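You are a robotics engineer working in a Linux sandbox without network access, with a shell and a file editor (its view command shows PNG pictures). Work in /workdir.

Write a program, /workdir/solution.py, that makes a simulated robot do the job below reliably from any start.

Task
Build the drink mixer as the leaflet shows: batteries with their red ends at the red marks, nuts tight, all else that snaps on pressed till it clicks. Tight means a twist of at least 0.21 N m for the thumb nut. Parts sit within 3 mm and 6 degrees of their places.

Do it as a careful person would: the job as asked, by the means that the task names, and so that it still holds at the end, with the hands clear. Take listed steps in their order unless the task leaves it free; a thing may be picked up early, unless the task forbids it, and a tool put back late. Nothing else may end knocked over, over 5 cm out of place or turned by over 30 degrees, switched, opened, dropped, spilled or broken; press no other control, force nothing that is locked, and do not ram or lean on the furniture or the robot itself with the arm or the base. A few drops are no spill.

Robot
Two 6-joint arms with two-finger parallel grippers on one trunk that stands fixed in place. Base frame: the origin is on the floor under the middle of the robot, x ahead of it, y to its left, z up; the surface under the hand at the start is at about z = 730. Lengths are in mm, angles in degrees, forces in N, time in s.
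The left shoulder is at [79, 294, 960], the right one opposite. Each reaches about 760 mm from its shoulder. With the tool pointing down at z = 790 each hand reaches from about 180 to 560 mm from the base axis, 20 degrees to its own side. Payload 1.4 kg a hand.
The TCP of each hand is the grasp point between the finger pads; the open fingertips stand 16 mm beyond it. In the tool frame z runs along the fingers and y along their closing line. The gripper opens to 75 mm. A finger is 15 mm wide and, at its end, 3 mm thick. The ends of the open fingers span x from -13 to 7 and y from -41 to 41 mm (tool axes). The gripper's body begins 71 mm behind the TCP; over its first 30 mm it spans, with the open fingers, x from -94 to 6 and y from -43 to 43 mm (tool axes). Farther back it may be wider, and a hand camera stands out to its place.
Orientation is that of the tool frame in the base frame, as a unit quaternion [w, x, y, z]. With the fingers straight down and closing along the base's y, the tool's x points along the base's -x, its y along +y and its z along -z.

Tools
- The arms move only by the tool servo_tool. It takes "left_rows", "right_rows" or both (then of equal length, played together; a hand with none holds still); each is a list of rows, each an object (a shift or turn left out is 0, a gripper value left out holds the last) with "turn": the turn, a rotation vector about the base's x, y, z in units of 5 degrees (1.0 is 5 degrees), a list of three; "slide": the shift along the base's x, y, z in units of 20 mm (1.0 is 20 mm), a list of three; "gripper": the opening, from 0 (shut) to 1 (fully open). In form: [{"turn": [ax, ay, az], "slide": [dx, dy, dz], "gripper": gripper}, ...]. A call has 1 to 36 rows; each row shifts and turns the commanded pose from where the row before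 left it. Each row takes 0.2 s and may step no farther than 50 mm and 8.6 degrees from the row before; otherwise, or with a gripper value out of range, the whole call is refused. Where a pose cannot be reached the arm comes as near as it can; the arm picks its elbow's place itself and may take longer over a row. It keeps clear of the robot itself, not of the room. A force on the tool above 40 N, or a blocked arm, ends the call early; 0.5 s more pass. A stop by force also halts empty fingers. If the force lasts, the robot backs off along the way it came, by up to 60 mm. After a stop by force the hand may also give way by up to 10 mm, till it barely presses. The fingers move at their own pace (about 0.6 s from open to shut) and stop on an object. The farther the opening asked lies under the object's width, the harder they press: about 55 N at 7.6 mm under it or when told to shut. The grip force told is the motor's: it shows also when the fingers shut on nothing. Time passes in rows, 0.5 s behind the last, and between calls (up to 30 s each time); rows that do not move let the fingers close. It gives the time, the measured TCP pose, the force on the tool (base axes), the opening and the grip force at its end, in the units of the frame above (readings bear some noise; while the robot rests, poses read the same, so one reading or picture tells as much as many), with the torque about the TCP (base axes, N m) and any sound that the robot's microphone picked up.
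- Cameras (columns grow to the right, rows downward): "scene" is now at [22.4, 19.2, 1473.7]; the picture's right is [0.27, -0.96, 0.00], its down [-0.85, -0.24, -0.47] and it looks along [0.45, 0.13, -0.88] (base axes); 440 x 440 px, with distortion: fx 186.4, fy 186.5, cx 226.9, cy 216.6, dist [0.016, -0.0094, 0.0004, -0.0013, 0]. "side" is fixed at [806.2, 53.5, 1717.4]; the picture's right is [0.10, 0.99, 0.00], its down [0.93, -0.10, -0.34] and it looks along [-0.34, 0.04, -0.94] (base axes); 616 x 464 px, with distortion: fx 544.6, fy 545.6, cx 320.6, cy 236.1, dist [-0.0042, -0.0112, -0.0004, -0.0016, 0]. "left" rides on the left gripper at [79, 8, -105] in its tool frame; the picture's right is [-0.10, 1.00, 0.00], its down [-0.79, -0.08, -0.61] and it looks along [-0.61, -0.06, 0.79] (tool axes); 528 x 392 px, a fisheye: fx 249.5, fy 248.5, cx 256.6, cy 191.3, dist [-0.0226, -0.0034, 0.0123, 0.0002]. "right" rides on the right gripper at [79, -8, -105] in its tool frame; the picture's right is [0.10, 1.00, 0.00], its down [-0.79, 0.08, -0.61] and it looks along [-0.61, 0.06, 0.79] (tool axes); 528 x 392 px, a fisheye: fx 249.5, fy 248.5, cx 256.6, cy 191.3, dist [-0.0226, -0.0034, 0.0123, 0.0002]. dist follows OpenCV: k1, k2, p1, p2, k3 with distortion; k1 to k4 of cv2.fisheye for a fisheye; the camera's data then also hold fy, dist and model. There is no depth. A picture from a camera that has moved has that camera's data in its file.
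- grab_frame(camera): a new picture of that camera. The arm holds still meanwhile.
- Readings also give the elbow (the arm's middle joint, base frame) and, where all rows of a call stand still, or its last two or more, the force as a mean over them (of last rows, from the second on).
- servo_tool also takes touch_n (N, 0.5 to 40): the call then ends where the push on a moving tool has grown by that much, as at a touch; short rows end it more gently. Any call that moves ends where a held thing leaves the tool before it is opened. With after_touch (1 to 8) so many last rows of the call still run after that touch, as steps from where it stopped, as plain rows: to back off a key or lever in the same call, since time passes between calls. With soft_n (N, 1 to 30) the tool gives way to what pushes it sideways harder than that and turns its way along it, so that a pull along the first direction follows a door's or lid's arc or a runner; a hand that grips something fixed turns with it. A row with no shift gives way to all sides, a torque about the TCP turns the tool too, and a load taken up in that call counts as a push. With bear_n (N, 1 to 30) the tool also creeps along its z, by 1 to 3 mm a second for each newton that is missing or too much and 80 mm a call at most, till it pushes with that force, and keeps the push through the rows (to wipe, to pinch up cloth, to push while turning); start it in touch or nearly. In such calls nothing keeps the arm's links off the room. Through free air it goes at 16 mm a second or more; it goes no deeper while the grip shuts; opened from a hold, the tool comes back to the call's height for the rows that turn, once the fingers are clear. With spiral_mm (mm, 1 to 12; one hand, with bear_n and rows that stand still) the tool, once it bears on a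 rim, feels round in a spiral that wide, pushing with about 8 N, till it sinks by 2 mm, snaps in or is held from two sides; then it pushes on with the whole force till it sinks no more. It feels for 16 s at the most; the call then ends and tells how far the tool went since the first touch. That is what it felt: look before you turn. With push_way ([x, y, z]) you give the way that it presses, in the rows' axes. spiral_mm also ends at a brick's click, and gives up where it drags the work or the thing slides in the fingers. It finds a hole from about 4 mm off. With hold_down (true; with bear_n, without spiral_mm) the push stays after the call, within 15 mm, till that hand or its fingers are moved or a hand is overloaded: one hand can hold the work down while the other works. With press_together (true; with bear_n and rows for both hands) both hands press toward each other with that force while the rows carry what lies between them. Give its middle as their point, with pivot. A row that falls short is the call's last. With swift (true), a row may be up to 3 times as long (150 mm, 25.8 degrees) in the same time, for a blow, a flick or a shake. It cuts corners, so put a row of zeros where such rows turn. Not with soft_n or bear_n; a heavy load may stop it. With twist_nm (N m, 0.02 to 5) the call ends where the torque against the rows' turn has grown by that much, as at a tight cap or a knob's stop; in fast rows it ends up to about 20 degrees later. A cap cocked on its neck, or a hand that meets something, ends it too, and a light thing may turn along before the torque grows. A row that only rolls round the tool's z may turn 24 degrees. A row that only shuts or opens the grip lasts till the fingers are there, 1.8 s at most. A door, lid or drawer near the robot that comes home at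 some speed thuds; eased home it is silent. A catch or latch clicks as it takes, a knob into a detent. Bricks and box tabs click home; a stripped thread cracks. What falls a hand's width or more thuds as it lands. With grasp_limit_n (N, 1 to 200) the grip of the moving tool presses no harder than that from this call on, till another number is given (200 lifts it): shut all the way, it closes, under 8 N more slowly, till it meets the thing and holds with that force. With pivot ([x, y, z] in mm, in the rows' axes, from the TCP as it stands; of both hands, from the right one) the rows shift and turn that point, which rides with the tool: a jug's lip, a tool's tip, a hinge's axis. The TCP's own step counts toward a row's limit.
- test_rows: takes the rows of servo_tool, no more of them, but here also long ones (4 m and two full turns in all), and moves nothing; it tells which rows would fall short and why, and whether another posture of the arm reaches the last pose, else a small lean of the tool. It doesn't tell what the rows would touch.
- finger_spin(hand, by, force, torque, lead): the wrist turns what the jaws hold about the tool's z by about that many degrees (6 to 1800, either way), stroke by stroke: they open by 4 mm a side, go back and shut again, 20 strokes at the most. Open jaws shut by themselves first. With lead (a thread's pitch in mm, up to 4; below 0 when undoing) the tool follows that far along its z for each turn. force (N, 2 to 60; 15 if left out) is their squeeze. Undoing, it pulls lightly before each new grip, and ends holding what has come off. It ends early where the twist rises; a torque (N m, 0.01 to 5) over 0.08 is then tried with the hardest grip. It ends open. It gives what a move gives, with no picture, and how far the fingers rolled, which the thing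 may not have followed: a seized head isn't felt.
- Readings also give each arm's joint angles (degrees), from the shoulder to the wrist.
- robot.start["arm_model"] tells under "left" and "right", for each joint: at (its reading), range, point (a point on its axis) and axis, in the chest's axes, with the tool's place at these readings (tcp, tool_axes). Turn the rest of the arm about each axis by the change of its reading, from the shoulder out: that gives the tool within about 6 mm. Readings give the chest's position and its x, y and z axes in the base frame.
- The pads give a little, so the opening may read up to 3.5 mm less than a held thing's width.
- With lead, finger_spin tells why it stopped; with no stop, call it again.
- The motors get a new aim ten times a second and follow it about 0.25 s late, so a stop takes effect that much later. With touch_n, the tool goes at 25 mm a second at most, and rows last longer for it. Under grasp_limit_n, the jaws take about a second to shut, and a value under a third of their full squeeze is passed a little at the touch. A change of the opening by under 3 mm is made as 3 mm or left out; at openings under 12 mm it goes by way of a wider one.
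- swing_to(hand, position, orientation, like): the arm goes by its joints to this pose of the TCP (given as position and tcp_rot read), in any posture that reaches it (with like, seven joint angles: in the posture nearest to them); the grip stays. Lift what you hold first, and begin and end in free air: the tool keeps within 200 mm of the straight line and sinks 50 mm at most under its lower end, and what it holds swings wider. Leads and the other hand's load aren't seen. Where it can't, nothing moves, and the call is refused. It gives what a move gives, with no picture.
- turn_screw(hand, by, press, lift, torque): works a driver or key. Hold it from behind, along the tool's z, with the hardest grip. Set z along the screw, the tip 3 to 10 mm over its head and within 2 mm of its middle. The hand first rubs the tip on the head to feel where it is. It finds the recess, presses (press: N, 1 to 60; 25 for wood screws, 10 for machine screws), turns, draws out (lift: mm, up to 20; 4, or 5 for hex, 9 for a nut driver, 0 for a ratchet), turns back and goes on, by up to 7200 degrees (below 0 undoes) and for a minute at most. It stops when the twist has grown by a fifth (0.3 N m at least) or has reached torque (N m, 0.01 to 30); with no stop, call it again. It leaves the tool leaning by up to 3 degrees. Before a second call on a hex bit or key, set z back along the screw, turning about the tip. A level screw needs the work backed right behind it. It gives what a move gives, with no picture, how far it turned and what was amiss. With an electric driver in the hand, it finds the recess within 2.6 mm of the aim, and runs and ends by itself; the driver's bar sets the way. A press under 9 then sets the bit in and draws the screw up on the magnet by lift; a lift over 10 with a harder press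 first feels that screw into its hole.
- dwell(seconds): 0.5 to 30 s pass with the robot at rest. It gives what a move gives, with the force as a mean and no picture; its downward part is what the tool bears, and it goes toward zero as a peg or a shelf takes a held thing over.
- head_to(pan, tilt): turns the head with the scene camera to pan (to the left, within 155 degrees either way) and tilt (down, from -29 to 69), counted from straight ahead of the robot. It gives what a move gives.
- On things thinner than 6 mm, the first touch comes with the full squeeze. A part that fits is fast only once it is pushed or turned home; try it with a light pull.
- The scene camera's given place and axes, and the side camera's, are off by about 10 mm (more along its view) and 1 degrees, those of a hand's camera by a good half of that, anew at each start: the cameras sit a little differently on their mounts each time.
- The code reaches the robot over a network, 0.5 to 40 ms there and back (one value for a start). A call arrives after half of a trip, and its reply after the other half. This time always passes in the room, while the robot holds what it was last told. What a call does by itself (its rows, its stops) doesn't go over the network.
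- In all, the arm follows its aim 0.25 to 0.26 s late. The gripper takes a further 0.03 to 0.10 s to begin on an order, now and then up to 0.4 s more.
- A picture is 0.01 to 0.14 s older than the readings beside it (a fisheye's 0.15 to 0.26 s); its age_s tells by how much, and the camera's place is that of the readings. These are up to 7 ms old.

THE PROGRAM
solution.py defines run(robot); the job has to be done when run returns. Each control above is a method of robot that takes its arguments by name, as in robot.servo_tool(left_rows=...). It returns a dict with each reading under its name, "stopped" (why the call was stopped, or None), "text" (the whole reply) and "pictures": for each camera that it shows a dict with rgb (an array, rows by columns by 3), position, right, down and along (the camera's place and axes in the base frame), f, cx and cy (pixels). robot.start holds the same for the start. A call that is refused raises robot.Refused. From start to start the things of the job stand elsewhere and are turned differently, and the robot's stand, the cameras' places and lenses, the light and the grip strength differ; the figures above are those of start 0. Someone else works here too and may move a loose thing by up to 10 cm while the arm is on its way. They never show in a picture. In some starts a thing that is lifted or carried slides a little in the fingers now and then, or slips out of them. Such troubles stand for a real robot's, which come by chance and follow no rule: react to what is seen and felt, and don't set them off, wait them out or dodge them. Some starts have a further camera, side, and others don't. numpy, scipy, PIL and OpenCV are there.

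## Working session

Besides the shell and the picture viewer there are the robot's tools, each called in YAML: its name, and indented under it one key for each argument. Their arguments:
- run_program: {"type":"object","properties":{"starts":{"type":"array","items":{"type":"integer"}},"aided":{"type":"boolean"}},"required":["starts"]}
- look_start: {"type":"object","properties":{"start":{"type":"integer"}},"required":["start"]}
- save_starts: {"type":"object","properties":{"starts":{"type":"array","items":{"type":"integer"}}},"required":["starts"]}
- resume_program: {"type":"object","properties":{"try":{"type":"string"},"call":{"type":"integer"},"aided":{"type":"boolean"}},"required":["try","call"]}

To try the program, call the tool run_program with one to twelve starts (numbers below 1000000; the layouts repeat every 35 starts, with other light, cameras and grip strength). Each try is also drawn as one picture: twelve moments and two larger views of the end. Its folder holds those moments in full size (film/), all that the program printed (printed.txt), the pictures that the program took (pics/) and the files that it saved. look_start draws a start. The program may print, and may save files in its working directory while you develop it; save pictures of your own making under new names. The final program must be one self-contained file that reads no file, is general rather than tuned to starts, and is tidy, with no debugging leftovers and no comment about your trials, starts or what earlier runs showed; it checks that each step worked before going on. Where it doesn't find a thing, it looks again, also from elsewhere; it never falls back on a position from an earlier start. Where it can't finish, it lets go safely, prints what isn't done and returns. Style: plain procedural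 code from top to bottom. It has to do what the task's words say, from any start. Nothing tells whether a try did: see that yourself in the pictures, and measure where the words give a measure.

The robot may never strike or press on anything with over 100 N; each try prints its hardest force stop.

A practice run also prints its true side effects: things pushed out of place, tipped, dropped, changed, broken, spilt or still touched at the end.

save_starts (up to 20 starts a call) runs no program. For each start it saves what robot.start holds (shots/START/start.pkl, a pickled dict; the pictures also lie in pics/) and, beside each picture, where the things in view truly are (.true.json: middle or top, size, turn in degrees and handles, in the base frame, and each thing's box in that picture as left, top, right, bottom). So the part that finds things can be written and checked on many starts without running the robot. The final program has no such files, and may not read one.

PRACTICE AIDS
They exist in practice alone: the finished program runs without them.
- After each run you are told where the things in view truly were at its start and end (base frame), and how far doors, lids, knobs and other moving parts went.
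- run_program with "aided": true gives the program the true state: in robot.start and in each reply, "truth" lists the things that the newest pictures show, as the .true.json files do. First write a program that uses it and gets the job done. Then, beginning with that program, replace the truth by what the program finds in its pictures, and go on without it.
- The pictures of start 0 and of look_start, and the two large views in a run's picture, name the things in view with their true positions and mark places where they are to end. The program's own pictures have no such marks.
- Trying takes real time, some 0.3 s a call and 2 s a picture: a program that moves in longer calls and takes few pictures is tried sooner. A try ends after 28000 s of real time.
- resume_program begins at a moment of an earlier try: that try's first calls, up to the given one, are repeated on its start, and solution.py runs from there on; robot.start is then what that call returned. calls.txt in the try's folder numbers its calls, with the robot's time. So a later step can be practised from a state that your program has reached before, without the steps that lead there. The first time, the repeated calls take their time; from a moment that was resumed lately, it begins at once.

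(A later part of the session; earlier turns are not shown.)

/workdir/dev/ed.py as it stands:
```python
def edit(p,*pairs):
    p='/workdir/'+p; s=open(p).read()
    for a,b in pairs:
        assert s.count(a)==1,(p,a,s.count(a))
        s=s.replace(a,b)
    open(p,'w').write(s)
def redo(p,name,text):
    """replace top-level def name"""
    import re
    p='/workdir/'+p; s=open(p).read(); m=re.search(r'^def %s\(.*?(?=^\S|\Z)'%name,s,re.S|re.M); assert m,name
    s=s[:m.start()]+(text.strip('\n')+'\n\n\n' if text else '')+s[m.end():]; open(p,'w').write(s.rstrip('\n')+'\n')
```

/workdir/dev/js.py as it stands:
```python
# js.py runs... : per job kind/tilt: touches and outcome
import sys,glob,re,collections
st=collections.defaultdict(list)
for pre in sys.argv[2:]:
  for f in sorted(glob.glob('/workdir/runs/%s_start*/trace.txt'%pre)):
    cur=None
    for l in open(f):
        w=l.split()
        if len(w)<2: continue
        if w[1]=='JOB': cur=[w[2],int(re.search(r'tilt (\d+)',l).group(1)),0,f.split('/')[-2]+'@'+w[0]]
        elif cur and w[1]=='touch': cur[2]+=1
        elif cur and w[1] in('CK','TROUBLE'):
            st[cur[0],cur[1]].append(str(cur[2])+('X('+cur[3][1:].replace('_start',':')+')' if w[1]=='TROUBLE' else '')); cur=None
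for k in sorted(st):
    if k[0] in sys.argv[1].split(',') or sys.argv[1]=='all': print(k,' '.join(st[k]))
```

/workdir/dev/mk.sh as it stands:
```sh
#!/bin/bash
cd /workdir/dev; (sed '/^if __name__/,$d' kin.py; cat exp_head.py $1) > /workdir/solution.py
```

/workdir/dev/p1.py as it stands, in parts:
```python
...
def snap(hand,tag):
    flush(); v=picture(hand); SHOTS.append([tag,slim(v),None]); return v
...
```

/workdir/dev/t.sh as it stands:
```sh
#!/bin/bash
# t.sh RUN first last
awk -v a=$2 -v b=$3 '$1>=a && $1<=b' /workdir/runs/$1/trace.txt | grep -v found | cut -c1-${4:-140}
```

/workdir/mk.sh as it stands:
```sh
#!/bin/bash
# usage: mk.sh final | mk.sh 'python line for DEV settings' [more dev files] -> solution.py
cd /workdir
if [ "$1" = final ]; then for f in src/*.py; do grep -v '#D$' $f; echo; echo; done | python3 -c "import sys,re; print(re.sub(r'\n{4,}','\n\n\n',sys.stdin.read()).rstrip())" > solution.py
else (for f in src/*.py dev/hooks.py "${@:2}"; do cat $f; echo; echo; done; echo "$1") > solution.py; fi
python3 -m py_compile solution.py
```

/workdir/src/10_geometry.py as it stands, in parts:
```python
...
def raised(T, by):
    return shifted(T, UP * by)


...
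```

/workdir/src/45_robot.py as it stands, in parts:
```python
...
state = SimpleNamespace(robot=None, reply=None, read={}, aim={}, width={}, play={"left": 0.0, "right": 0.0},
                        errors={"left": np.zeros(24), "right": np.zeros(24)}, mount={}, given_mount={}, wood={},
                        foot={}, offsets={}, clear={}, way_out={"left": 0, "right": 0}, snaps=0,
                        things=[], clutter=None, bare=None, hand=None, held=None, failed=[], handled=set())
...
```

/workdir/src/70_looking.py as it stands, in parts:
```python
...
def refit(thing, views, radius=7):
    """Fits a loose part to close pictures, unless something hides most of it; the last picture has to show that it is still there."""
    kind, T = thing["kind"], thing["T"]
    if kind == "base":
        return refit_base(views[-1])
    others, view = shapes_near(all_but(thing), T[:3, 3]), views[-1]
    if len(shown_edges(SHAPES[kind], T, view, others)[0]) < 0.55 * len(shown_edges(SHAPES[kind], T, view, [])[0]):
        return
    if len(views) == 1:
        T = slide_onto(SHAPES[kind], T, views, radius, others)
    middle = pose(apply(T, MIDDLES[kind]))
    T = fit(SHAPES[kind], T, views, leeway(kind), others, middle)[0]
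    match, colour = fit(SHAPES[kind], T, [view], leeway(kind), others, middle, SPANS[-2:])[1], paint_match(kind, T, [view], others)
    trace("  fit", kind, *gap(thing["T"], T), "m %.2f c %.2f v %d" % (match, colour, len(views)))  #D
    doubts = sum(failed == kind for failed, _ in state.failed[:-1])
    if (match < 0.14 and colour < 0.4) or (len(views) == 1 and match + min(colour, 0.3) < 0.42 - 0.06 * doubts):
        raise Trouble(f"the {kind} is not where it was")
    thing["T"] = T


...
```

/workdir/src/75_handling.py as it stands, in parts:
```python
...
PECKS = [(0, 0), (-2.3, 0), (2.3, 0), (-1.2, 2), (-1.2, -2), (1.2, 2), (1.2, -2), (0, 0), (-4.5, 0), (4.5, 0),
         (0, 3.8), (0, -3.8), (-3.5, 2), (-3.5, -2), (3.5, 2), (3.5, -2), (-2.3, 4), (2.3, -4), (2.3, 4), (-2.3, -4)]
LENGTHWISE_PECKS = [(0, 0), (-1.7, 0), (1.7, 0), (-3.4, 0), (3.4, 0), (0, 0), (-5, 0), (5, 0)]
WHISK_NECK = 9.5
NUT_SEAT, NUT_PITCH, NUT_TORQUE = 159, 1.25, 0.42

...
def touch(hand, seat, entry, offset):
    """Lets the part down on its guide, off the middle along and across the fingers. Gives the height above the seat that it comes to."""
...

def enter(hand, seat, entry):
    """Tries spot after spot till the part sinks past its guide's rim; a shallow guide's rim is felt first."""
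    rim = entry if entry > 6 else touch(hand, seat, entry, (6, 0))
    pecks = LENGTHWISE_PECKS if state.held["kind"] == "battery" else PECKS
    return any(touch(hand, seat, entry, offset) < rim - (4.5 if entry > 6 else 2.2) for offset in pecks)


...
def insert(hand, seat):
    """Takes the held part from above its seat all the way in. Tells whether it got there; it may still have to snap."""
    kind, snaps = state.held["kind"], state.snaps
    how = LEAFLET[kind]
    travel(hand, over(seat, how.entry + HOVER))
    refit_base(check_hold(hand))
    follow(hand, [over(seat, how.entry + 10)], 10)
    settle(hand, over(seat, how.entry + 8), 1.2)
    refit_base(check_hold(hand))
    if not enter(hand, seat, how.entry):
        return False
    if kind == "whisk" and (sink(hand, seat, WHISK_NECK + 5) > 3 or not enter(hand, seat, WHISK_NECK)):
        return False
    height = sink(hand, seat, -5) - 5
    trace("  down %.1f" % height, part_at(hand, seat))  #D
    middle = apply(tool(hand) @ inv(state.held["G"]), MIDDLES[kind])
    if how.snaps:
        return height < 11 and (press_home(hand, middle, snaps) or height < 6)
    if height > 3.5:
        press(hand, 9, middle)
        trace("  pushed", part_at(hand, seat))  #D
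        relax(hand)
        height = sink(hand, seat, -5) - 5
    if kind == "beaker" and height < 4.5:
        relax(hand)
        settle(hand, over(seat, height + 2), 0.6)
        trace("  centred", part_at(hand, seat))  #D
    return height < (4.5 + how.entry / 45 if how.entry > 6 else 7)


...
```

```bash
cd /workdir; grep -h "TROUBLE" runs/042_start*/trace.txt | cut -c1-150; grep -n "beaker" runs/042_start276/trace.txt | grep JOB; python3 dev/js.py all 042 | cut -c1-150; grep -h tight runs/042_start*/trace.txt
```

```text
1114 TROUBLE the beaker does not go in @ fit_next mount
131 TROUBLE the battery is not where it was @ fit_next pick grasp refit
706 TROUBLE the hand is held back @ fit_next mount <genexpr> insert enter touch settle
713 TROUBLE the beaker is not where it was @ fit_next pick grasp refit
1050 TROUBLE the nut slipped out of the fingers @ fit_nuts fit_next pick back_out follow steer servo
1374 TROUBLE the nut slipped out of the fingers @ fit_nuts fit_next pick back_out follow steer servo
89 TROUBLE the cap is not where it was @ place_base move_away relocate pick grasp refit
198:637 JOB beaker [349.9 155.2] [50.  0.] ('left', 4) tilt 0 240 165 merit 58
271:1192 JOB beaker [279.  61.] [50.  0.] ('left', 5) tilt 10 300 0 merit 57
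('battery', 0) 2 0X(42:278@126) 2 1 4 1
('battery', 10) 1 1 1 1
('battery', 22) 1 1 2 1 1 4 1 1 2 1 1 1 1 1 1 2 1 2 1 1 1 1 3 1 1
('battery', 32) 1 1
('beaker', 0) 40X(42:276@637) 1 1 2
('beaker', 10) 1
('beaker', 20) 1
('beaker', 69) 0X(42:279@705) 1 1 1
('beaker', 75) 1
('bridge', 0) 2
('bridge', 10) 1 1
('bridge', 20) 2 1 1
('bridge', 28) 2
('bridge', 30) 1
('bridge', 42) 1
('cover', 0) 2 2 3
('cover', 10) 3 2 2 2
('cover', 20) 6
('cover', 28) 2
('dish', 42) 3
('dish', 48) 3 3 0X(42:278@669) 2 6 2 2 2 2
('knob', 0) 4 1 2 9
('knob', 10) 14 1
('knob', 20) 7
('knob', 30) 5 7
('motor', 10) 1
('motor', 20) 1 1 1 1
('motor', 28) 1 1 1 1
('nut', 0) 6 2
('nut', 10) 2 2 4 2 2
('nut', 20) 2 2 8 0X(42:281@1029) 3 3 2
('nut', 28) 2 2 2
('nut', 30) 0X(42:281@1356) 2
('nut', 42) 5
('ring', 10) 1 1 1 1 1 1
('ring', 20) 4 1 1 2 1 1 1 1 1
('ring', 28) 1
('ring', 35) 1
('ring', 42) 1
('sleeve', 20) 1 2
('sleeve', 28) 9 1 1 1 2 1 1 2
('sleeve', 35) 1 1 1 1 2
('sleeve', 42) 1 1
('sleeve', 48) 2
('whisk', 28) 2 2
('whisk', 35) 2 2 2
('whisk', 42) 2
('whisk', 48) 2 2 2
1887   tight [ 0. 19. 22. 27. 30. 38. 37. 50. 54.]
2071   tight [ 0. 16. 24. 32. 40. 43. 48.]
1169   tight [ 0. 17. 23. 27. 35. 38. 46.]
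1373   not tight [ 0. 17. 12. 17. 24. 33. 31. 36. 41.]
1388   tight [ 0. 23. 36. 49. 53.]
1394   tight [ 0. 14. 22. 30. 34. 41. 44.]
1615   tight [ 0. 15. 28. 33. 41. 49.]
1277   tight [ 0. 15. 19. 32. 39. 41. 49.]
1573   tight [ 0. 17. 26. 29. 38. 40. 51.]
1354   tight [ 0. 16. 28. 27. 36. 31. 25. 17.  8.  1. 18. 32. 44. 48.]
1678   tight [ 0. 14. 20. 19. 20. 22. 21. 24. 12.  6. -1.  2. 17. 34. 41. 50.]
1311   tight [ 0. 15. 22. 27. 32. 34. 26. 25. 19.  2. 15. 29. 39. 42. 50.]
1584   tight [ 0. 17. 21. 26. 28. 34. 39. 43. 48.]
1232   tight [ 0. 19. 22. 31. 35. 45. 54.]
1483   tight [ 0. 13. 22. 23. 30. 32. 40. 45.]
1379   tight [ 0.  9. 27. 28. 29. 34. 25. 22. 17. 12. 12. 19. 43. 45.]
1602   tight [ 0. 20. 24. 30. 33. 35. 43. 47.]
1213   tight [ 0. 17. 22. 24. 39. 35. 40. 43. 57.]
1428   tight [ 0. 11. 25. 23. 32. 37. 42. 46.]
```

```bash
cd /workdir && dev/t.sh 042_start276 637 800 110; echo ...; dev/t.sh 042_start276 1100 1260 110; echo; dev/t.sh 042_start278 669 730 150; ls runs/042_start276/looks | awk '$1>="0640" && $1<"0900"' | tr '\n' ' '; sed -n 1,12p dev/pk.py
```

```text
637   base [-0.8 -1.7  0.2] [-0.1  0.1 -0.2] m 0.62
637   SITS dish [0.4 0.6 1.1] [ 0.5  0.2 -0. ] m 0.43 0.41 c 0.12
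637 CK 888s cpu 138s
637 JOB beaker [349.9 155.2] [50.  0.] ('left', 4) tilt 0 240 165 merit 58
643   fit beaker [ 1.4 -1.1  1.2] [-0.1  0.1 -0. ] m 0.43 c 0.89 v 1
647   fit beaker [0.  0.3 0.2] [ 0.  0. -0.] m 0.46 c 0.81 v 2
654   fit beaker [-0.   0.1  0.9] [-0.   0.1  0. ] m 0.48 c 0.65 v 3
657   shut beaker [ 0.1  0.6 -0.2] [-0.2 -0.1  0. ] w 57.8
658   in hand [2.6 0.7 0.2] [-0.2 -1.1  0. ] m 0.40
660   in hand [ 0.1 -0.2  1.2] [-0.2 -0.2  0. ] m 0.49 0.48 0.44 0.24
664   in hand [-0.5  0.2 -0.5] [ 0.3  0.7 -0. ] m 0.45 0.46 0.30 0.22
664   base [ 1.   1.3 -1.4] [-0.1 -0.2  0.1] m 0.52
668   in hand [ 0.   0.1 -0.3] [ 0.1  0.3 -0. ] m 0.54 0.55 0.29 0.24
668   base [ 0.2  0.2 -0.1] [-0. -0. -0.] m 0.58
678   touch (0, 0) -3.2 [0.3 0.4 4.3] [ 0.1  0.  -0.2] F[ 1.3 -0.3  3.2]
691   touch (-2.3, 0) -3.8 [ 3.5 -0.5  3.7] [ 0.1 -0.3 -0.1] F[ 0.8 -0.5  2.8]
701   touch (2.3, 0) 4.2 [-2.   0.7 11.6] [ 0.2 -0.3  0.1] F[-0.7 -0.6  3. ]
715   touch (-1.2, 2) -3.2 [ 1.4 -1.   4.3] [ 0.5 -0.2  0. ] F[ 2.1 -0.9  3.3]
727   touch (-1.2, -2) 4.2 [ 2.5  3.5 11.7] [ 0.6 -0.2 -0.2] F[ 0.9 -0.8  1.7]
740   touch (1.2, 2) -3.2 [-0.9 -1.2  4.2] [ 0.1 -0.4 -0. ] F[ 0.4 -0.5  1.8]
750   touch (1.2, -2) 3.9 [-0.8  3.1 11.4] [ 0.2 -0.1  0.1] F[0.6 0.5 4.4]
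763   touch (0, 0) 0.1 [2.  0.7 7.6] [ 0.5 -0.4 -0.2] F[ 5.5 -3.   2.3]
775   touch (-4.5, 0) -3.6 [ 5.  -1.1  3.9] [ 0.3 -0.1  0.1] F[-2.1  0.6  5.1]
786   touch (4.5, 0) 3.9 [-4.   2.6 11.3] [ 0.5 -0.2 -0.1] F[-0.6  0.1  2.6]
800   touch (0, 3.8) 3.5 [-0.  -3.7 11. ] [ 0.1 -0.3 -0. ] F[0.8 0.1 4.3]
...
1102   touch (2.3, 4) 4.2 [-2.6 -2.7 11.7] [ 0.3 -0.1 -0.1] F[-0.3 -0.4  2.2]
1114   touch (-2.3, -4) 4.8 [ 4.5  4.1 12.3] [ 0.3 -0.3 -0.2] F[ 0.3 -0.5  4.9]
1114 TROUBLE the beaker does not go in @ fit_next mount
1119   in hand [ 0.5 -0.9  2.5] [-0.2 -0.3 -0. ] m 0.22 0.21 0.20 0.13
1139   fit beaker [10.3 -5.6  1.1] [-0.1 -0.  -0. ] m 0.55 c 0.38 v 1
1192 CK 1385s cpu 204s
1192 JOB beaker [279.  61.] [50.  0.] ('left', 5) tilt 10 300 0 merit 57
1196   fit beaker [ 0.4 -0.5  0.5] [-0.   0.1 -0.1] m 0.50 c 0.45 v 1
1200   fit beaker [ 0.1 -0.2 -0.2] [ 0.  0. -0.] m 0.60 c 0.28 v 2
1206   fit beaker [ 0.1 -0.  -0.2] [ 0. -0.  0.] m 0.59 c 0.09 v 3
1207   shut beaker [0.2 0.4 0.2] [-0.1 -0.1 -0.1] w 57.8
1208   in hand [1.3 0.  0.2] [-0. -1.  0.] m 0.44
1210   in hand [-0.1 -0.1  0.2] [-0.1  0.  -0. ] m 0.43 0.43 0.26 0.16
1214   in hand [-1.1  0.3 -0.1] [ 0.2  0.6 -0. ] m 0.46 0.45 0.39 0.20
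1214   base [ 0.8 -1.3 -0.3] [-0.   0.1  0. ] m 0.51
1216   in hand [-0.7  0.   0.2] [0.  0.3 0. ] m 0.47 0.46 0.39 0.21
1216   base [ 0.1  0.  -0.2] [-0.1 -0.  -0.1] m 0.53
1230   touch (0, 0) -5.1 [-0.2  0.4  2.4] [ 0.3 -0.   0. ] F[ 0.2 -0.3  0.8]
1230   down 2.4 [-0.2  0.4  2.4] [ 0.3 -0.   0. ] F[ 0.2 -0.3  0.8]
1236   centred [ 0.4 -0.9  4.9] [-0.2 -0.1 -0.2] F[-1.9  0.9 -0.9]
1239   base [-0.1  0.5  0.5] [-0.  -0.   0.1] m 0.53
1239   SITS beaker [-1.1  0.3  1.4] [ 0.1 -0.1  0. ] m 0.58 0.58 c 0.57
1239   centre [0.5 1.1 0. ]
1240   base [-0.1  0.  -0. ] [ 0.  0. -0.] m 0.53
1240   SITS beaker [-1.1  0.3  1.4] [ 0.1 -0.1  0. ] m 0.59 0.59 c 0.56
1240 CK 1446s cpu 218s
1240 JOB sleeve [ 468.7 -245.8] [104.   0.] ('right', 18) tilt 28 0 150 merit 45
1246   fit sleeve [-0.1  0.  -0.1] [0. 0. 0.] m 0.56 c 0.89 v 1
1250   fit sleeve [-0.2 -0.1  0.2] [0.  0.1 0. ] m 0.46 c 0.86 v 2
1256   fit sleeve [ 0.1 -0.1 -0.2] [-0.   0.1 -0. ] m 0.48 c 0.77 v 3
1257   shut sleeve [-1.1  0.7 -0.2] [-0.2 -0.1  0. ] w 16.8
1258   in hand [-0.4  1.4 -0. ] [0.2 0.2 0. ] m 0.41
1260   in hand [-3.7 -0.3  1.3] [-0.2  2.2  0. ] m 0.47 0.38 0.34 0.34

669   base [ 0.6 -0.2  0.4] [-0.2 -0.   0.2] m 0.55
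669   SITS cover [-0.1  0.8  1.5] [ 0.  -0.1 -0.8] m 0.45 0.45 c 0.98
669 CK 930s cpu 142s
669 JOB dish [625.5 406. ] [50.  0.] ('left', 7) tilt 48 30 60 merit 42
673   fit dish [-3.3  0.5 -0.6] [-0.   0.1  0. ] m 0.50 c 0.65 v 1
677   fit dish [ 0.2  0.1 -0.2] [0. 0. 0.] m 0.45 c 0.23 v 2
686   fit dish [-0.1 -0.   0.2] [ 0.3 -0.2  0.1] m 0.48 c 0.16 v 3
688   shut dish [-0.8 -1.5  0.1] [ 0.2 -0.4  0.2] w 1.7
689   in hand [-0.6 -0.4  0.2] [ 0.4 -1.4  0.3] m 0.48
691   in hand [-0.  -0.1 -0.2] [-0.1 -0.2  0.1] m 0.49 0.19 0.27 0.23
694   in hand [ 0.  -0.1 -0.3] [-0.3 -0.4  0. ] m 0.50 0.12 0.17 0.22
694   base [-0.6  0.3  1.8] [ 0.5 -0.3 -0.4] m 0.47
697   in hand [-0.2 -0.1  0.3] [-0.1  0.9  0. ] m 0.46 0.14 0.27 0.26
697   base [ 0.8 -0.4  0.5] [-0.1 -0.4  0.1] m 0.43
706   held back [ 4.4 -4.3  4.4] [-0.5 -0.8 -0.1] [0.0, 0.1, 0.6]
706 TROUBLE the hand is held back @ fit_next mount <genexpr> insert enter touch settle
710   in hand [ 0.   0.1 -0.3] [ 0.  -0.7  0.1] m 0.49 0.20 0.20 0.23
724   fit dish [-1.4 -0.6  0.3] [ 0. -0.  0.] m 0.49 c 0.55 v 1
0643.pkl 0647.pkl 0654.pkl 0658.pkl 0660.pkl 0664.pkl 0668.pkl # usage: pk.py RUNPREFIX half size ncol start:call ... : one look each
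exec(open('/workdir/dev/lk.py').read().split("if __name__")[0])
a=sys.argv; ims=[]
for x in a[5:]:
    s,n=x.split(':'); run='%s_start%s'%(a[1],s); load_state(run)
    for l in looks(run,int(n),int(n)):
        im=tile(*l,int(a[2]),int(a[3])); cv2.putText(im,'s'+s,(60,14),0,.5,(255,255,0),1); ims.append(im)
save('a.png',grid(ims,int(a[4])))
```

```bash
cd /workdir && awk '$1>=695 && $1<=707' runs/042_start278/servo.txt | cut -c1-170; for k in cover dish nut; do echo $k; for f in runs/0{39,40,41,42}_start*/trace.txt; do awk -v k=$k '$2=="JOB"{on=($3==k)} on && $2=="touch" && $3=="(6," {printf "%s ",$5}' $f; done; echo; done
```

```text
695 l 3 [ -3.1  -1.5 -13.5] [ 1.4 -0.3 -0.5] -> [413.8 -42.9 804.6] [ 41.7  34.1   0.  116.3 -19.   80.2 -10.8] [0.2 0.4 0.4] 1.7 895.3
696 l 2 [ 0.5 -0.5 -2. ] [ 0.2 -0.5 -0.2] -> [414.7 -43.4 802.1] [ 42.   34.6   0.  116.2 -19.6  80.9 -11.4] [0.3 0.6 1.5] 1.7 896.3
698 l 2 [-0.1  0.1 -0.9] [-1.2 -0.9  0.1] -> [417.1 -45.3 803.3] [ 41.9  34.8   0.  117.  -22.1  80.8 -11.4] [ 0.3 -0.3  1. ] 1.7 897.8
699 l 2 [ 0.9 -3.2 -3.9] [ 0.   0.2 -0. ] -> [415.9 -45.8 796.3] [ 42.1  35.9   0.  116.7 -22.4  80.8 -11.3] [-2.   0.8  0.6] 1.7 898.8
700 l 2 [ 2.  -3.   3.1] [-0.4 -0.2  0. ] -> [415.7 -45.9 796.5] [ 42.1  35.9   0.  116.5 -21.8  80.7 -11.3] [-3.7  4.6  0.7] 1.7 899.7
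701 l 2 [ 2.4 -2.7  2.9] [-0.4 -0.4  0.2] -> [415.5 -46.  796.5] [ 42.1  35.9   0.  116.4 -21.7  80.7 -11.1] [-3.9  5.1  2.9] 1.7 900.6
702 l 2 [ 2.5 -2.8  2.9] [-0.5 -0.6  0.1] -> [415.8 -46.  796.5] [ 42.1  35.9   0.  116.1 -21.2  80.8 -11.1] [-5.8  7.2  3.7] 1.7 901.6
703 l 2 [ 2.2 -2.8  3. ] [-0.6 -0.7  0. ] -> [416.  -46.3 797.1] [ 42.1  35.9   0.  116.1 -21.2  80.8 -11.1] [-5.   6.3  1.7] 1.7 902.5
704 l 2 [ 1.9 -2.6  2.3] [-0.6 -0.6 -0. ] -> [416.4 -46.6 797.5] [ 42.1  35.9   0.  115.9 -21.   80.8 -11.1] [-4.5  9.4  2. ] 1.7 903.5
705 l 3 [-12.5  15.8 -16.1] [ 3.1  3.2 -0.2] -> [414.2 -44.5 795. ] [ 42.1  35.9   0.  116.4 -21.3  80.8 -11. ] [0.9 1.4 0.5] 1.7 904.6
706 l 2 [-2.2  2.1 -2.5] [0.1 0.3 0.1] -> [414.1 -44.2 794.6] [ 42.   35.9   0.  116.8 -22.   80.8 -11. ] [0.  0.1 0.6] 1.7 905.6
707 l 4 [-0.   0.3 20.3] [ 0. -0. -0.] -> [410.9 -42.7 808.9] [ 42.2  33.    0.  116.7 -18.3  80.9 -11. ] [-0.2  0.2 -0.8] 1.7 906.9
cover
1.1 -0.5 0.6 0.6 0.3 1.8 1.8 1.6 0.8 -0.5 -0.3 -0.8 0.1 0.1 -0.1 0.2 0.0 0.3 0.3 0.1 -0.2 2.2 -0.3 -0.1 0.0 1.0 0.3 1.2 0.7 0.1 0.5 0.4 0.9 -0.9 1.9 
dish
1.7 2.8 0.1 0.9 0.2 0.1 0.7 1.2 1.0 0.1 0.6 -0.4 1.9 1.4 0.2 0.6 0.8 5.0 4.3 2.0 1.2 -0.0 0.7 1.2 0.1 1.7 0.4 -0.0 0.5 0.2 0.7 0.6 0.6 1.0 1.4 2.2 0.7 
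nut
1.6 0.3 -0.9 -1.4 -1.7 1.5 -1.2 -0.2 0.3 1.6 -0.1 0.6 -1.5 -0.6 -0.2 -1.1 0.9 2.0 -1.4 0.4 0.5 0.3 1.8 0.1 0.2 -1.3 0.2 -0.2 2.4 -1.1 1.5 -0.4 -0.9 1.8 0.0 1.6 2.4 1.3 -1.4 -0.1 0.8 1.1 1.2 1.0 1.8 1.7 -1.9 -0.0 -0.5 0.7 0.4 -0.6 0.9 1.3 1.1 1.0 -0.0 -0.3 0.1 2.6 2.3 -2.1 -0.1 1.1 1.5 1.3 -0.1 -1.1 
```

```bash
cd /workdir && python3 - <<'E'
exec(open('dev/ed.py').read())
redo('src/75_handling.py','enter','''
def enter(hand, seat, entry):
    """Tries spot after spot till the part sinks past its guide's rim."""
    pecks = LENGTHWISE_PECKS if state.held["kind"] == "battery" else PECKS
    return any(touch(hand, seat, entry, offset) < entry - (4.5 if entry > 6 else 2.2) for offset in pecks)
''')
edit('src/75_handling.py',
('''    if not enter(hand, seat, how.entry):
        return False
    if kind == "whisk"''','''    if how.entry < SHALLOW:
        seat = raised(seat, max(touch(hand, seat, how.entry, (6, 0)) - how.entry, -2))
    if not enter(hand, seat, how.entry):
        return False
    if kind == "whisk"'''),
('''    return height < (4.5 + how.entry / 45 if how.entry > 6 else 7)
''','''    return height < 4.5 + how.entry / 45
'''),
('''    """Takes the held part from above its seat all the way in. Tells whether it got there; it may still have to snap."""''',
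'''    """Takes the held part from above its seat all the way in; the height of a shallow guide's rim is felt first.
    Tells whether it got there; it may still have to snap."""'''),
('WHISK_NECK = 9.5\n','SHALLOW, WHISK_NECK = 8, 9.5\n'))
E
for k in knob motor cap battery ring bridge sleeve whisk beaker; do echo $k; for f in runs/04{1,2}_start*/trace.txt; do awk -v k=$k '$2=="JOB"{on=($3==k)} on && $2=="down" {printf "%s ",$3}' $f; done; echo; done; for k in knob motor beaker; do echo $k;  for f in runs/04{1,2}_start*/trace.txt; do awk -v k=$k '$2=="JOB"{if(on)printf "| "; on=($3==k)} on && $2=="touch" {printf "%s ",$5}' $f; done; echo; done
```

```text
knob
0.1 0.5 1.2 -1.1 3.0 -0.3 2.3 1.1 0.6 0.5 2.6 1.6 2.9 2.2 3.9 0.3 3.5 2.1 
motor
2.1 1.1 2.0 2.8 1.3 1.1 2.7 2.1 1.2 0.9 1.3 0.6 1.8 1.5 2.1 2.0 3.6 1.7 
cap
1.1 1.6 0.6 1.5 -0.3 1.7 2.3 -1.2 0.9 0.5 0.9 1.2 1.3 1.7 0.8 1.2 2.1 1.5 
battery
5.2 5.1 5.1 5.1 5.0 3.4 5.2 3.8 4.6 4.0 5.1 7.1 3.6 5.4 6.2 5.3 5.4 4.2 6.1 7.7 1.3 5.5 4.4 5.6 4.4 6.3 7.8 5.5 4.2 0.4 3.6 -1.1 7.1 4.7 3.8 4.3 6.8 3.6 4.9 4.1 5.2 6.2 2.8 3.7 3.0 6.7 3.0 5.0 6.3 5.4 3.5 5.7 5.6 4.9 5.3 5.4 5.6 6.6 5.5 6.3 5.3 6.9 6.5 4.3 6.3 6.0 5.0 4.4 4.0 5.3 6.1 5.1 
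ring
1.5 0.1 -0.0 0.2 0.1 1.5 1.6 1.7 1.5 0.0 2.0 1.1 1.1 12.2 0.4 1.0 1.6 0.4 1.1 -0.5 0.9 10.2 5.5 7.7 1.1 2.1 2.0 0.8 -0.2 0.5 1.2 2.2 -0.8 2.1 1.2 1.8 
bridge
0.8 1.0 0.6 2.3 -0.5 1.3 0.9 -0.9 0.8 -0.2 1.2 1.5 0.6 13.8 1.6 -0.8 -1.0 0.3 
sleeve
3.7 3.3 3.0 6.0 2.4 1.8 1.4 -1.8 2.8 1.9 2.4 1.7 2.1 2.7 1.8 4.4 1.1 4.2 3.4 2.4 2.7 1.3 1.7 1.4 2.4 3.1 13.9 1.0 1.6 1.9 3.6 7.0 13.8 1.9 1.1 1.1 
whisk
0.0 0.2 -0.1 0.6 -0.4 -0.5 -0.2 -0.6 -1.1 -2.4 -0.7 2.1 -0.3 -1.1 -0.5 -0.2 1.4 -0.3 
beaker
0.7 -0.4 0.2 1.4 0.6 0.4 1.6 2.1 -0.2 2.4 1.4 1.2 1.8 -0.4 0.6 0.0 1.7 1.5 
knob
0.5 0.1 -1.8 0.1 0.4 0.6 -1.5 -0.0 0.2 0.5 0.7 0.3 0.4 -0.9 -1.9 -1.0 -0.4 -0.7 -0.7 -1.2 -2.3 -1.7 -1.2 -0.2 -1.2 -0.7 -0.7 -8.6 | -7.0 | -1.1 0.6 1.0 1.2 -0.5 0.7 -7.2 | -8.2 | -5.5 | -6.5 | 2.3 2.1 2.4 0.5 2.4 2.1 2.2 2.2 2.3 2.5 2.0 1.7 2.6 2.2 2.7 2.6 3.2 1.6 2.7 -6.2 | -6.7 | -0.8 0.4 0.6 -0.0 -6.4 | -0.4 0.7 1.2 -7.4 | -5.9 | 1.6 -0.3 2.0 1.7 -6.4 | 1.0 2.0 3.0 2.6 0.7 2.5 -5.6 | 2.8 -6.3 | 4.1 3.4 4.0 3.7 2.7 3.5 3.8 3.8 3.3 4.0 3.8 3.9 3.5 -4.6 | -1.2 0.5 -0.1 0.3 0.2 0.1 -7.4 | 4.0 4.1 4.0 3.8 3.7 4.2 4.1 4.0 -5.0 | -6.4 | 
motor
-6.9 | -7.1 | -8.0 | -1.9 -1.7 -2.7 -1.8 -1.2 -1.6 -1.7 -1.8 -1.2 -9.1 | -8.4 | -8.4 | -7.0 | -6.6 | -6.8 | -9.6 | -6.9 | -7.1 | -7.0 | -6.7 | -7.8 | -8.6 | -7.6 | -7.5 | 
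beaker
-6.7 | -6.7 | -6.4 | -6.1 | -3.6 -6.4 | -7.1 | | | -5.9 | 2.5 -5.4 | -6.8 | -3.2 -3.8 4.2 -3.2 4.2 -3.2 3.9 0.1 -3.6 3.9 3.5 4.0 -2.8 3.7 4.0 3.7 -2.3 4.2 4.0 4.4 4.8 4.2 4.9 3.3 4.9 3.7 4.6 4.3 3.2 4.6 4.4 5.0 2.8 4.7 4.5 4.7 3.7 5.3 4.2 4.8 | -5.1 | -6.1 | -6.3 | | -5.7 | -7.9 | -6.9 | -7.3 | 2.1 -5.8 | -6.0 | 
```

```bash
cd /workdir && sed -i 's/^SHALLOW, WHISK_NECK = 8, 9.5/SHALLOW, WHISK_NECK = 9, 9.5/' src/75_handling.py; dev/t.sh 042_start279 705 790 130; echo; dev/t.sh 042_start308 54 160 130; echo; dev/t.sh 042_start281 1029 1120 170;  dev/t.sh 042_start281 1356 1376 170; python3 dev/pk.py 042 90 420 3 279:713 308:89 278:131
```

```text
705   base [-1.8 -0.6  0.7] [ 0.1 -0.   0.1] m 0.43
705   SITS dish [1.6 1.5 0.4] [ 0.6 -0.2 -0. ] m 0.38 0.37 c 0.02
705 CK 922s cpu 140s
705 JOB beaker [551.7 102.2] [50.  0.] ('left', 14) tilt 69 0 90 merit 34
713   fit beaker [3.9 2.3 0.8] [-0.   0.   0.1] m 0.38 c 0.00 v 1
713 TROUBLE the beaker is not where it was @ fit_next pick grasp refit
765 CK 1028s cpu 175s
765 JOB beaker [551.4 101.8] [50.  0.] ('right', 14) tilt 69 0 90 merit 34
768   fit beaker [-1.   0.4 -0. ] [ 0.2 -0.  -0.8] m 0.73 c 0.33 v 1
771   fit beaker [ 0.9  0.8 -0.1] [ 0.2 -0.1 -0.7] m 0.59 c 0.14 v 2
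779   fit beaker [-0.2 -0.6  0. ] [-0.1 -0.   0.3] m 0.61 c -0.07 v 3
780   shut beaker [-0.9 -0.1 -0.4] [-0.3  0.1 -0.3] w 57.7
781   in hand [-1.1 -0.4  0.5] [-0.4  0.3  0. ] m 0.46
783   in hand [1.2 0.1 0.6] [ 0.  -0.7  0. ] m 0.58 0.30 0.27 0.23
788   in hand [0.9 0.1 0.3] [ 0.  -0.5 -0. ] m 0.64 0.35 0.34 0.24
788   base [0.5 0.4 1. ] [0.1 0.  0.1] m 0.71

54 CK 335s cpu 72s
54 BASE [544.2  14. ] -92 strain 125 cost 106 (array([424.2,  14. ]), -91)
54 MOVE cover [288.2  83.1] to [265. 105.] ('left', 3) tilt 10 ease 41
57   fit cover [ 0.8 -1.4  1. ] [-0.1  0.   0. ] m 0.63 c 0.97 v 1
61   fit cover [-0.   0.6  0.1] [-0.  0. -0.] m 0.62 c 0.97 v 2
64   fit cover [ 0.1 -0.1  0. ] [ 0.   0.1 -0.1] m 0.60 c 0.97 v 3
65   shut cover [-1.1  0.2 -1.1] [-0.1 -0.1 -0.2] w 10.9
66   in hand [-0.5  0.1 -0. ] [ 0.2  0.1 -0.1] m 0.69
68   in hand [ 0.  -0.  -0.1] [ 0.1 -0.  -0.1] m 0.73 0.71 0.64 0.49
72   in hand [ 0.  -0.1  0.2] [-0.1 -0.  -0. ] m 0.72 0.64 0.60 0.48
85   fit cover [-0.1  0.8  1.4] [-0.   0.  -0.2] m 0.58 c 0.96 v 1
85 CK 465s cpu 98s
85 MOVE cap [330.1 -53.3] to [265. -35.] ('left', 4) tilt 0 ease 42
89   fit cap [-7.  -6.5  0.2] [-0.  0.  0.] m 0.13 c -0.06 v 1
89 TROUBLE the cap is not where it was @ place_base move_away relocate pick grasp refit
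141 CK 569s cpu 138s
141 BASE [544.5  14.2] -92 strain 126 cost 76 (array([424.5,  14.2]), -91)
141 MOVE battery [406.8 -95.6] to [265. -35.] ('left', 14) tilt 10 ease 37
146   fit battery [ 0.4 -2.1  0.4] [ 0. -0.  1.] m 0.56 c 0.99 v 1
150   fit battery [-0.2 -0.7  0.3] [-0.1  0.1  0.2] m 0.56 c 0.92 v 2
156   fit battery [-0.  -0.2  0.3] [-0.   0.  -0.1] m 0.54 c 0.81 v 3
157   shut battery [ 0.4 -0.1 -1.1] [-0.  -0.1  0.2] w 13.0
158   in hand [0.9 0.  0.1] [ 0.   0.2 -0.1] m 0.54
160   in hand [-0.1 -0.1  0. ] [ 0.   0.1 -0.1] m 0.67 0.65 0.20 0.22

1029   base [-0.2 -0.  -0. ] [ 0.   0.1 -0. ] m 0.63
1029   SITS ring [0.2 0.3 0.2] [ 0.1 -0.   0. ] m 0.67 c 0.95
1029 CK 1272s cpu 179s
1029 JOB nut [ 230.2 -263.6] [104.   0.] ('right', 2) tilt 20 285 210 merit 53
1035   fit nut [ 0.1  0.5 -0.3] [-0. -0.  0.] m 0.62 c 0.97 v 1
1040   fit nut [-0.  -0.  -0.6] [-0. -0.  0.] m 0.52 c 0.97 v 2
1047   fit nut [ 0.1 -0.1 -0.8] [-0. -0.  0.] m 0.46 c 0.97 v 3
1048   shut nut [-0.2  0.4  0.5] [ 0.1 -0.2 -0.1] w 26.1
1049   in hand [-1.1 -0.6 -0. ] [ 0.  -0.1 -0. ] m 0.45
1050    ! stopped in row 6 (right hand): the held thing left the tool; the commanded pose is now the measured one
1050 TROUBLE the nut slipped out of the fingers @ fit_nuts fit_next pick back_out follow steer servo
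1103 CK 1369s cpu 209s
1103 JOB nut [ 459.6 -290.9] [104.   0.] ('right', 6) tilt 20 90 150 merit 53
1107   fit nut [ 1.1 -1.4 -0.2] [-0.  0. -0.] m 0.57 c 0.81 v 1
1114   fit nut [ 0.   0.4 -0.8] [-0.  0. -0.] m 0.53 c 0.81 v 2
1356 CK 1750s cpu 220s
1356 JOB nut [ 224.8 -266.1] [-4.  0.] ('right', 1) tilt 30 315 225 merit 51
1361   fit nut [1.1 0.3 0.1] [-0.  0. -0.] m 0.70 c 0.97 v 1
1365   fit nut [ 0.3  0.  -0.1] [-0.  0.  0.] m 0.67 c 0.97 v 2
1371   fit nut [ 0.   0.  -0.1] [-0.  0. -0.] m 0.61 c 0.97 v 3
1372   shut nut [ 0.1  0.3 -0.2] [-0.  -0.2 -0. ] w 26.4
1373   in hand [-0.6 -0.6 -0. ] [-0.   0.1 -0. ] m 0.59
1374    ! stopped in row 5 (right hand): the held thing left the tool; the commanded pose is now the measured one
1374 TROUBLE the nut slipped out of the fingers @ fit_nuts fit_next pick back_out follow steer servo
```

View /workdir/v/a.png

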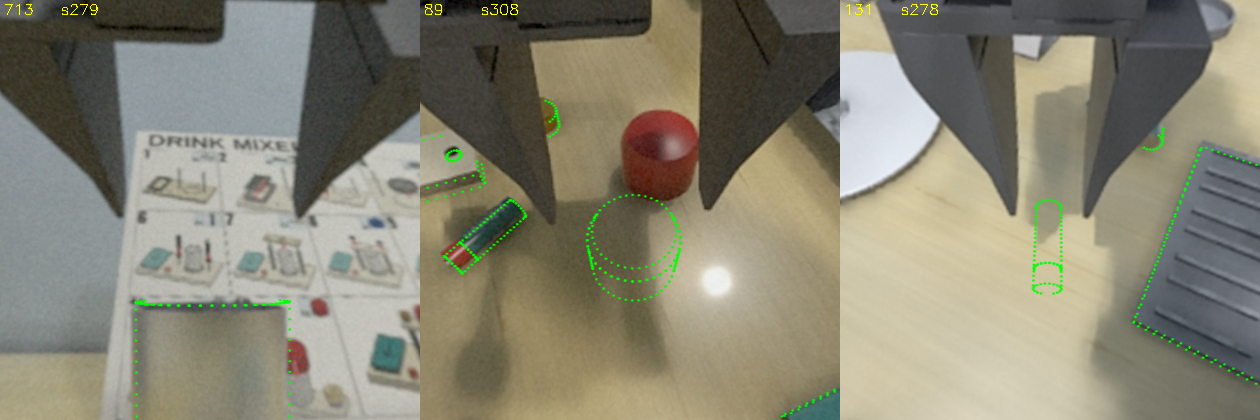

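```bash
cd /workdir && dev/t.sh 042_start281 1427 1470 150; awk '$1>=1046 && $1<=1051' runs/042_start281/servo.txt | cut -c1-170;  awk '$1>=1370 && $1<=1375' runs/042_start281/servo.txt | cut -c1-170; python3 dev/pk.py 042 45 420 3 281:1049 281:1373 281:1120 281:1121 281:1122 281:1123; grep -n "def back_out" -A16 src/60_paths.py
```

```text
1428 CK 1844s cpu 245s
1428 JOB nut [ 225.3 -266.4] [-4.  0.] ('left', 1) tilt 30 45 285 merit 45
1433   fit nut [-1.7  0.1  0.2] [ 0.  0. -0.] m 0.63 c 0.97 v 1
1440   fit nut [ 1.1 -0.1  0.1] [-0. -0.  0.] m 0.53 c 0.97 v 2
1446   fit nut [-0.1 -0.1  0.3] [-0. -0.  0.] m 0.54 c 0.96 v 3
1447   shut nut [ 0.  -1.7 -0.4] [ 0.7 -0.   0.2] w 27.1
1448   in hand [ 0.2  0.2 -0. ] [ 0.  -0.2 -0. ] m 0.60
1450   in hand [-0.5  0.5 -0. ] [ 0.1 -0.3  0. ] m 0.51 0.43 0.42 0.39
1455   in hand [-0.3 -0.2  1.5] [0.1 0.1 0. ] m 0.58 0.51 0.41 0.35
1455   base [-1.3 -1.1 -0.3] [-0.6  0.6  0.3] m 0.56
1458   in hand [-0.1 -0.1  0.7] [ 0.  -0.1  0. ] m 0.62 0.53 0.46 0.40
1458   base [ 0.2 -0.5  0.5] [-0.1  0.1 -0. ] m 0.58
1470   touch (6, 0) 2.6 [ 2.7 -5.3  6.5] [ 0.5 -0.4 -0.2] F[-0.3 -1.2  2.3]
1046 r 2 [ 0.6 -0.6  0.4] [-0.  -0.1 -0. ] -> [ 223.7 -263.7  751.9] [-17.5  24.7   0.  148.7  19.7  73.2  58.3] [-0.8 -0.6  0.6] 41.2 1291.0
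1048 r 2 [0 0 0] [0 0 0] -> [ 223.9 -263.9  752.1] [-17.7  24.7   0.  148.7  19.7  73.1  58.2] [-0.3 -0.1 -0.3] 26.1 1292.2
1050 r 6 [ 0.6  0.1 45.9] [-0. -0.  0.] -> [ 224.4 -264.3  797.3] [-17.7  12.8   0.  146.9  33.6  73.1  58. ] [ 1.   0.6 -1.7] 0.0 1293.8
1051 r 2 [0 0 0] [0 0 0] -> [ 224.3 -264.   797.2] [-17.7  12.9   0.  146.9  33.6  73.1  58.1] [1.1 0.  0.4] 35.0 1294.9
1370 r 2 [0.2 0.3 0.5] [-0.  -0.1  0.1] -> [ 220.  -265.   755.4] [-12.   38.2   0.  130.6  39.3  74.3  31.7] [-0.7  0.2 -0.8] 41.6 1820.9
1372 r 2 [0 0 0] [0 0 0] -> [ 220.  -264.7  755.5] [-11.9  38.2   0.  130.6  39.3  74.2  31.7] [-0.1  0.6 -0.4] 26.4 1822.2
1374 r 6 [ 0.5  0.1 45. ] [-0. -0. -0.] -> [ 219.4 -265.5  797.4] [-12.1  29.5   0.  130.5  48.4  74.3  31.5] [ 0.6  0.6 -1.7] 0.0 1823.6
1375 r 2 [0 0 0] [0 0 0] -> [ 219.2 -265.2  797.3] [-12.   29.6   0.  130.5  48.4  74.3  31.6] [ 0.2 -0.6 -0.4] 35.0 1824.8
169:def back_out(hand):
170-    """Takes the hand straight up to where it last came in from free air."""
171-    relax(hand)
172-    rise = state.way_out[hand] - tool(hand)[2, 3]
173-    if rise > 6:
174-        follow(hand, [raised(tool(hand), rise)], 10)
175-    state.way_out[hand] = 0
176-
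177-
178-def withdraw(hand, maps):
179-    """Feels a short way out of a tight spot, upward or back along the fingers, whichever leaves more room."""
180-    T = tool(hand)
181-    ways = [[shifted(T, way * length) for length in (10, 25, 40, 60)] for way in (UP, unit(UP - T[:3, 2]), -T[:3, 2])]
182-    best = max(ways, key=lambda way: sum(sum(clearances(hand, joints(hand, step), state.width[hand], maps)) for step in way))
183-    follow(hand, best, 10, touch_n=8)
184-
185-
```

View /workdir/v/a.png

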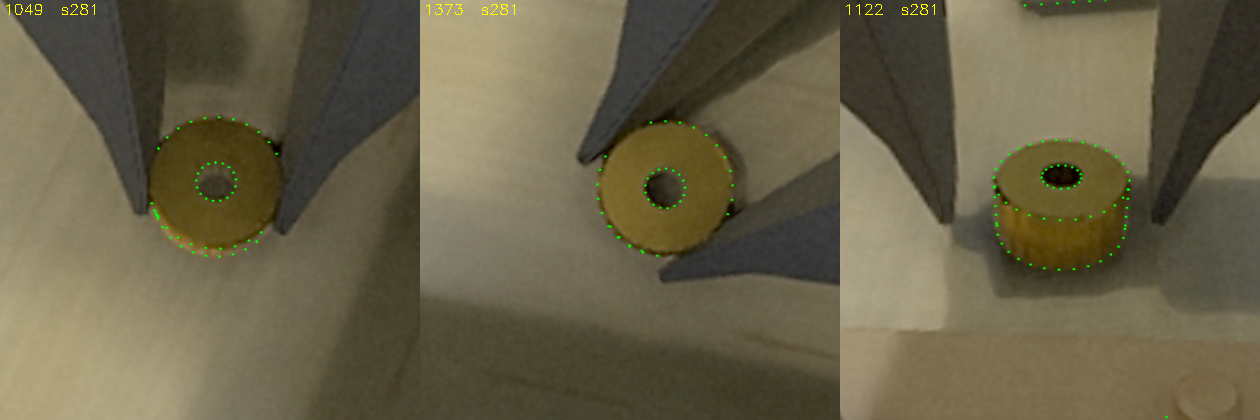

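```bash
cd /workdir && python3 - <<'E'
exec(open('dev/ed.py').read())
edit('src/70_looking.py',('''    if (match < 0.14 and colour < 0.4) or (len(views) == 1 and match + min(colour, 0.3) < 0.42 - 0.06 * doubts):
''','''    needed = (0.3 if kind == "beaker" else 0.42) - 0.06 * doubts
    if (match < 0.14 and colour < 0.4) or (len(views) == 1 and match + min(colour, 0.3) < needed):
'''))
E
./mk.sh "DEV.most=4"; grep -h "fit beaker" runs/0{38,39,40,41,42}_start*/trace.txt | grep "v 1" | awk '{print $(NF-4)"/"$(NF-2)}' | sort | tr '\n' ' '
```

```text
0.29/0.42 0.31/0.48 0.33/0.44 0.38/-0.02 0.38/0.00 0.40/0.43 0.40/0.96 0.40/0.97 0.41/0.18 0.41/0.60 0.41/0.73 0.41/0.83 0.42/0.86 0.43/0.00 0.43/0.89 0.43/0.95 0.44/0.38 0.44/0.56 0.46/0.93 0.46/0.93 0.46/0.95 0.47/0.17 0.48/0.20 0.48/0.70 0.48/0.89 0.48/0.96 0.49/0.00 0.49/0.95 0.50/0.08 0.50/0.45 0.50/0.92 0.50/0.94 0.50/0.97 0.51/0.63 0.51/0.93 0.52/0.00 0.52/0.91 0.52/0.97 0.52/0.97 0.54/0.00 0.54/0.80 0.55/0.28 0.55/0.38 0.57/0.15 0.57/0.75 0.57/0.82 0.57/0.97 0.58/0.40 0.58/0.65 0.58/0.92 0.60/0.30 0.61/0.95 0.62/0.87 0.63/0.10 0.65/0.08 0.66/0.74 0.67/0.01 0.70/0.04 0.71/0.00 0.73/0.33 0.75/-0.00 
```

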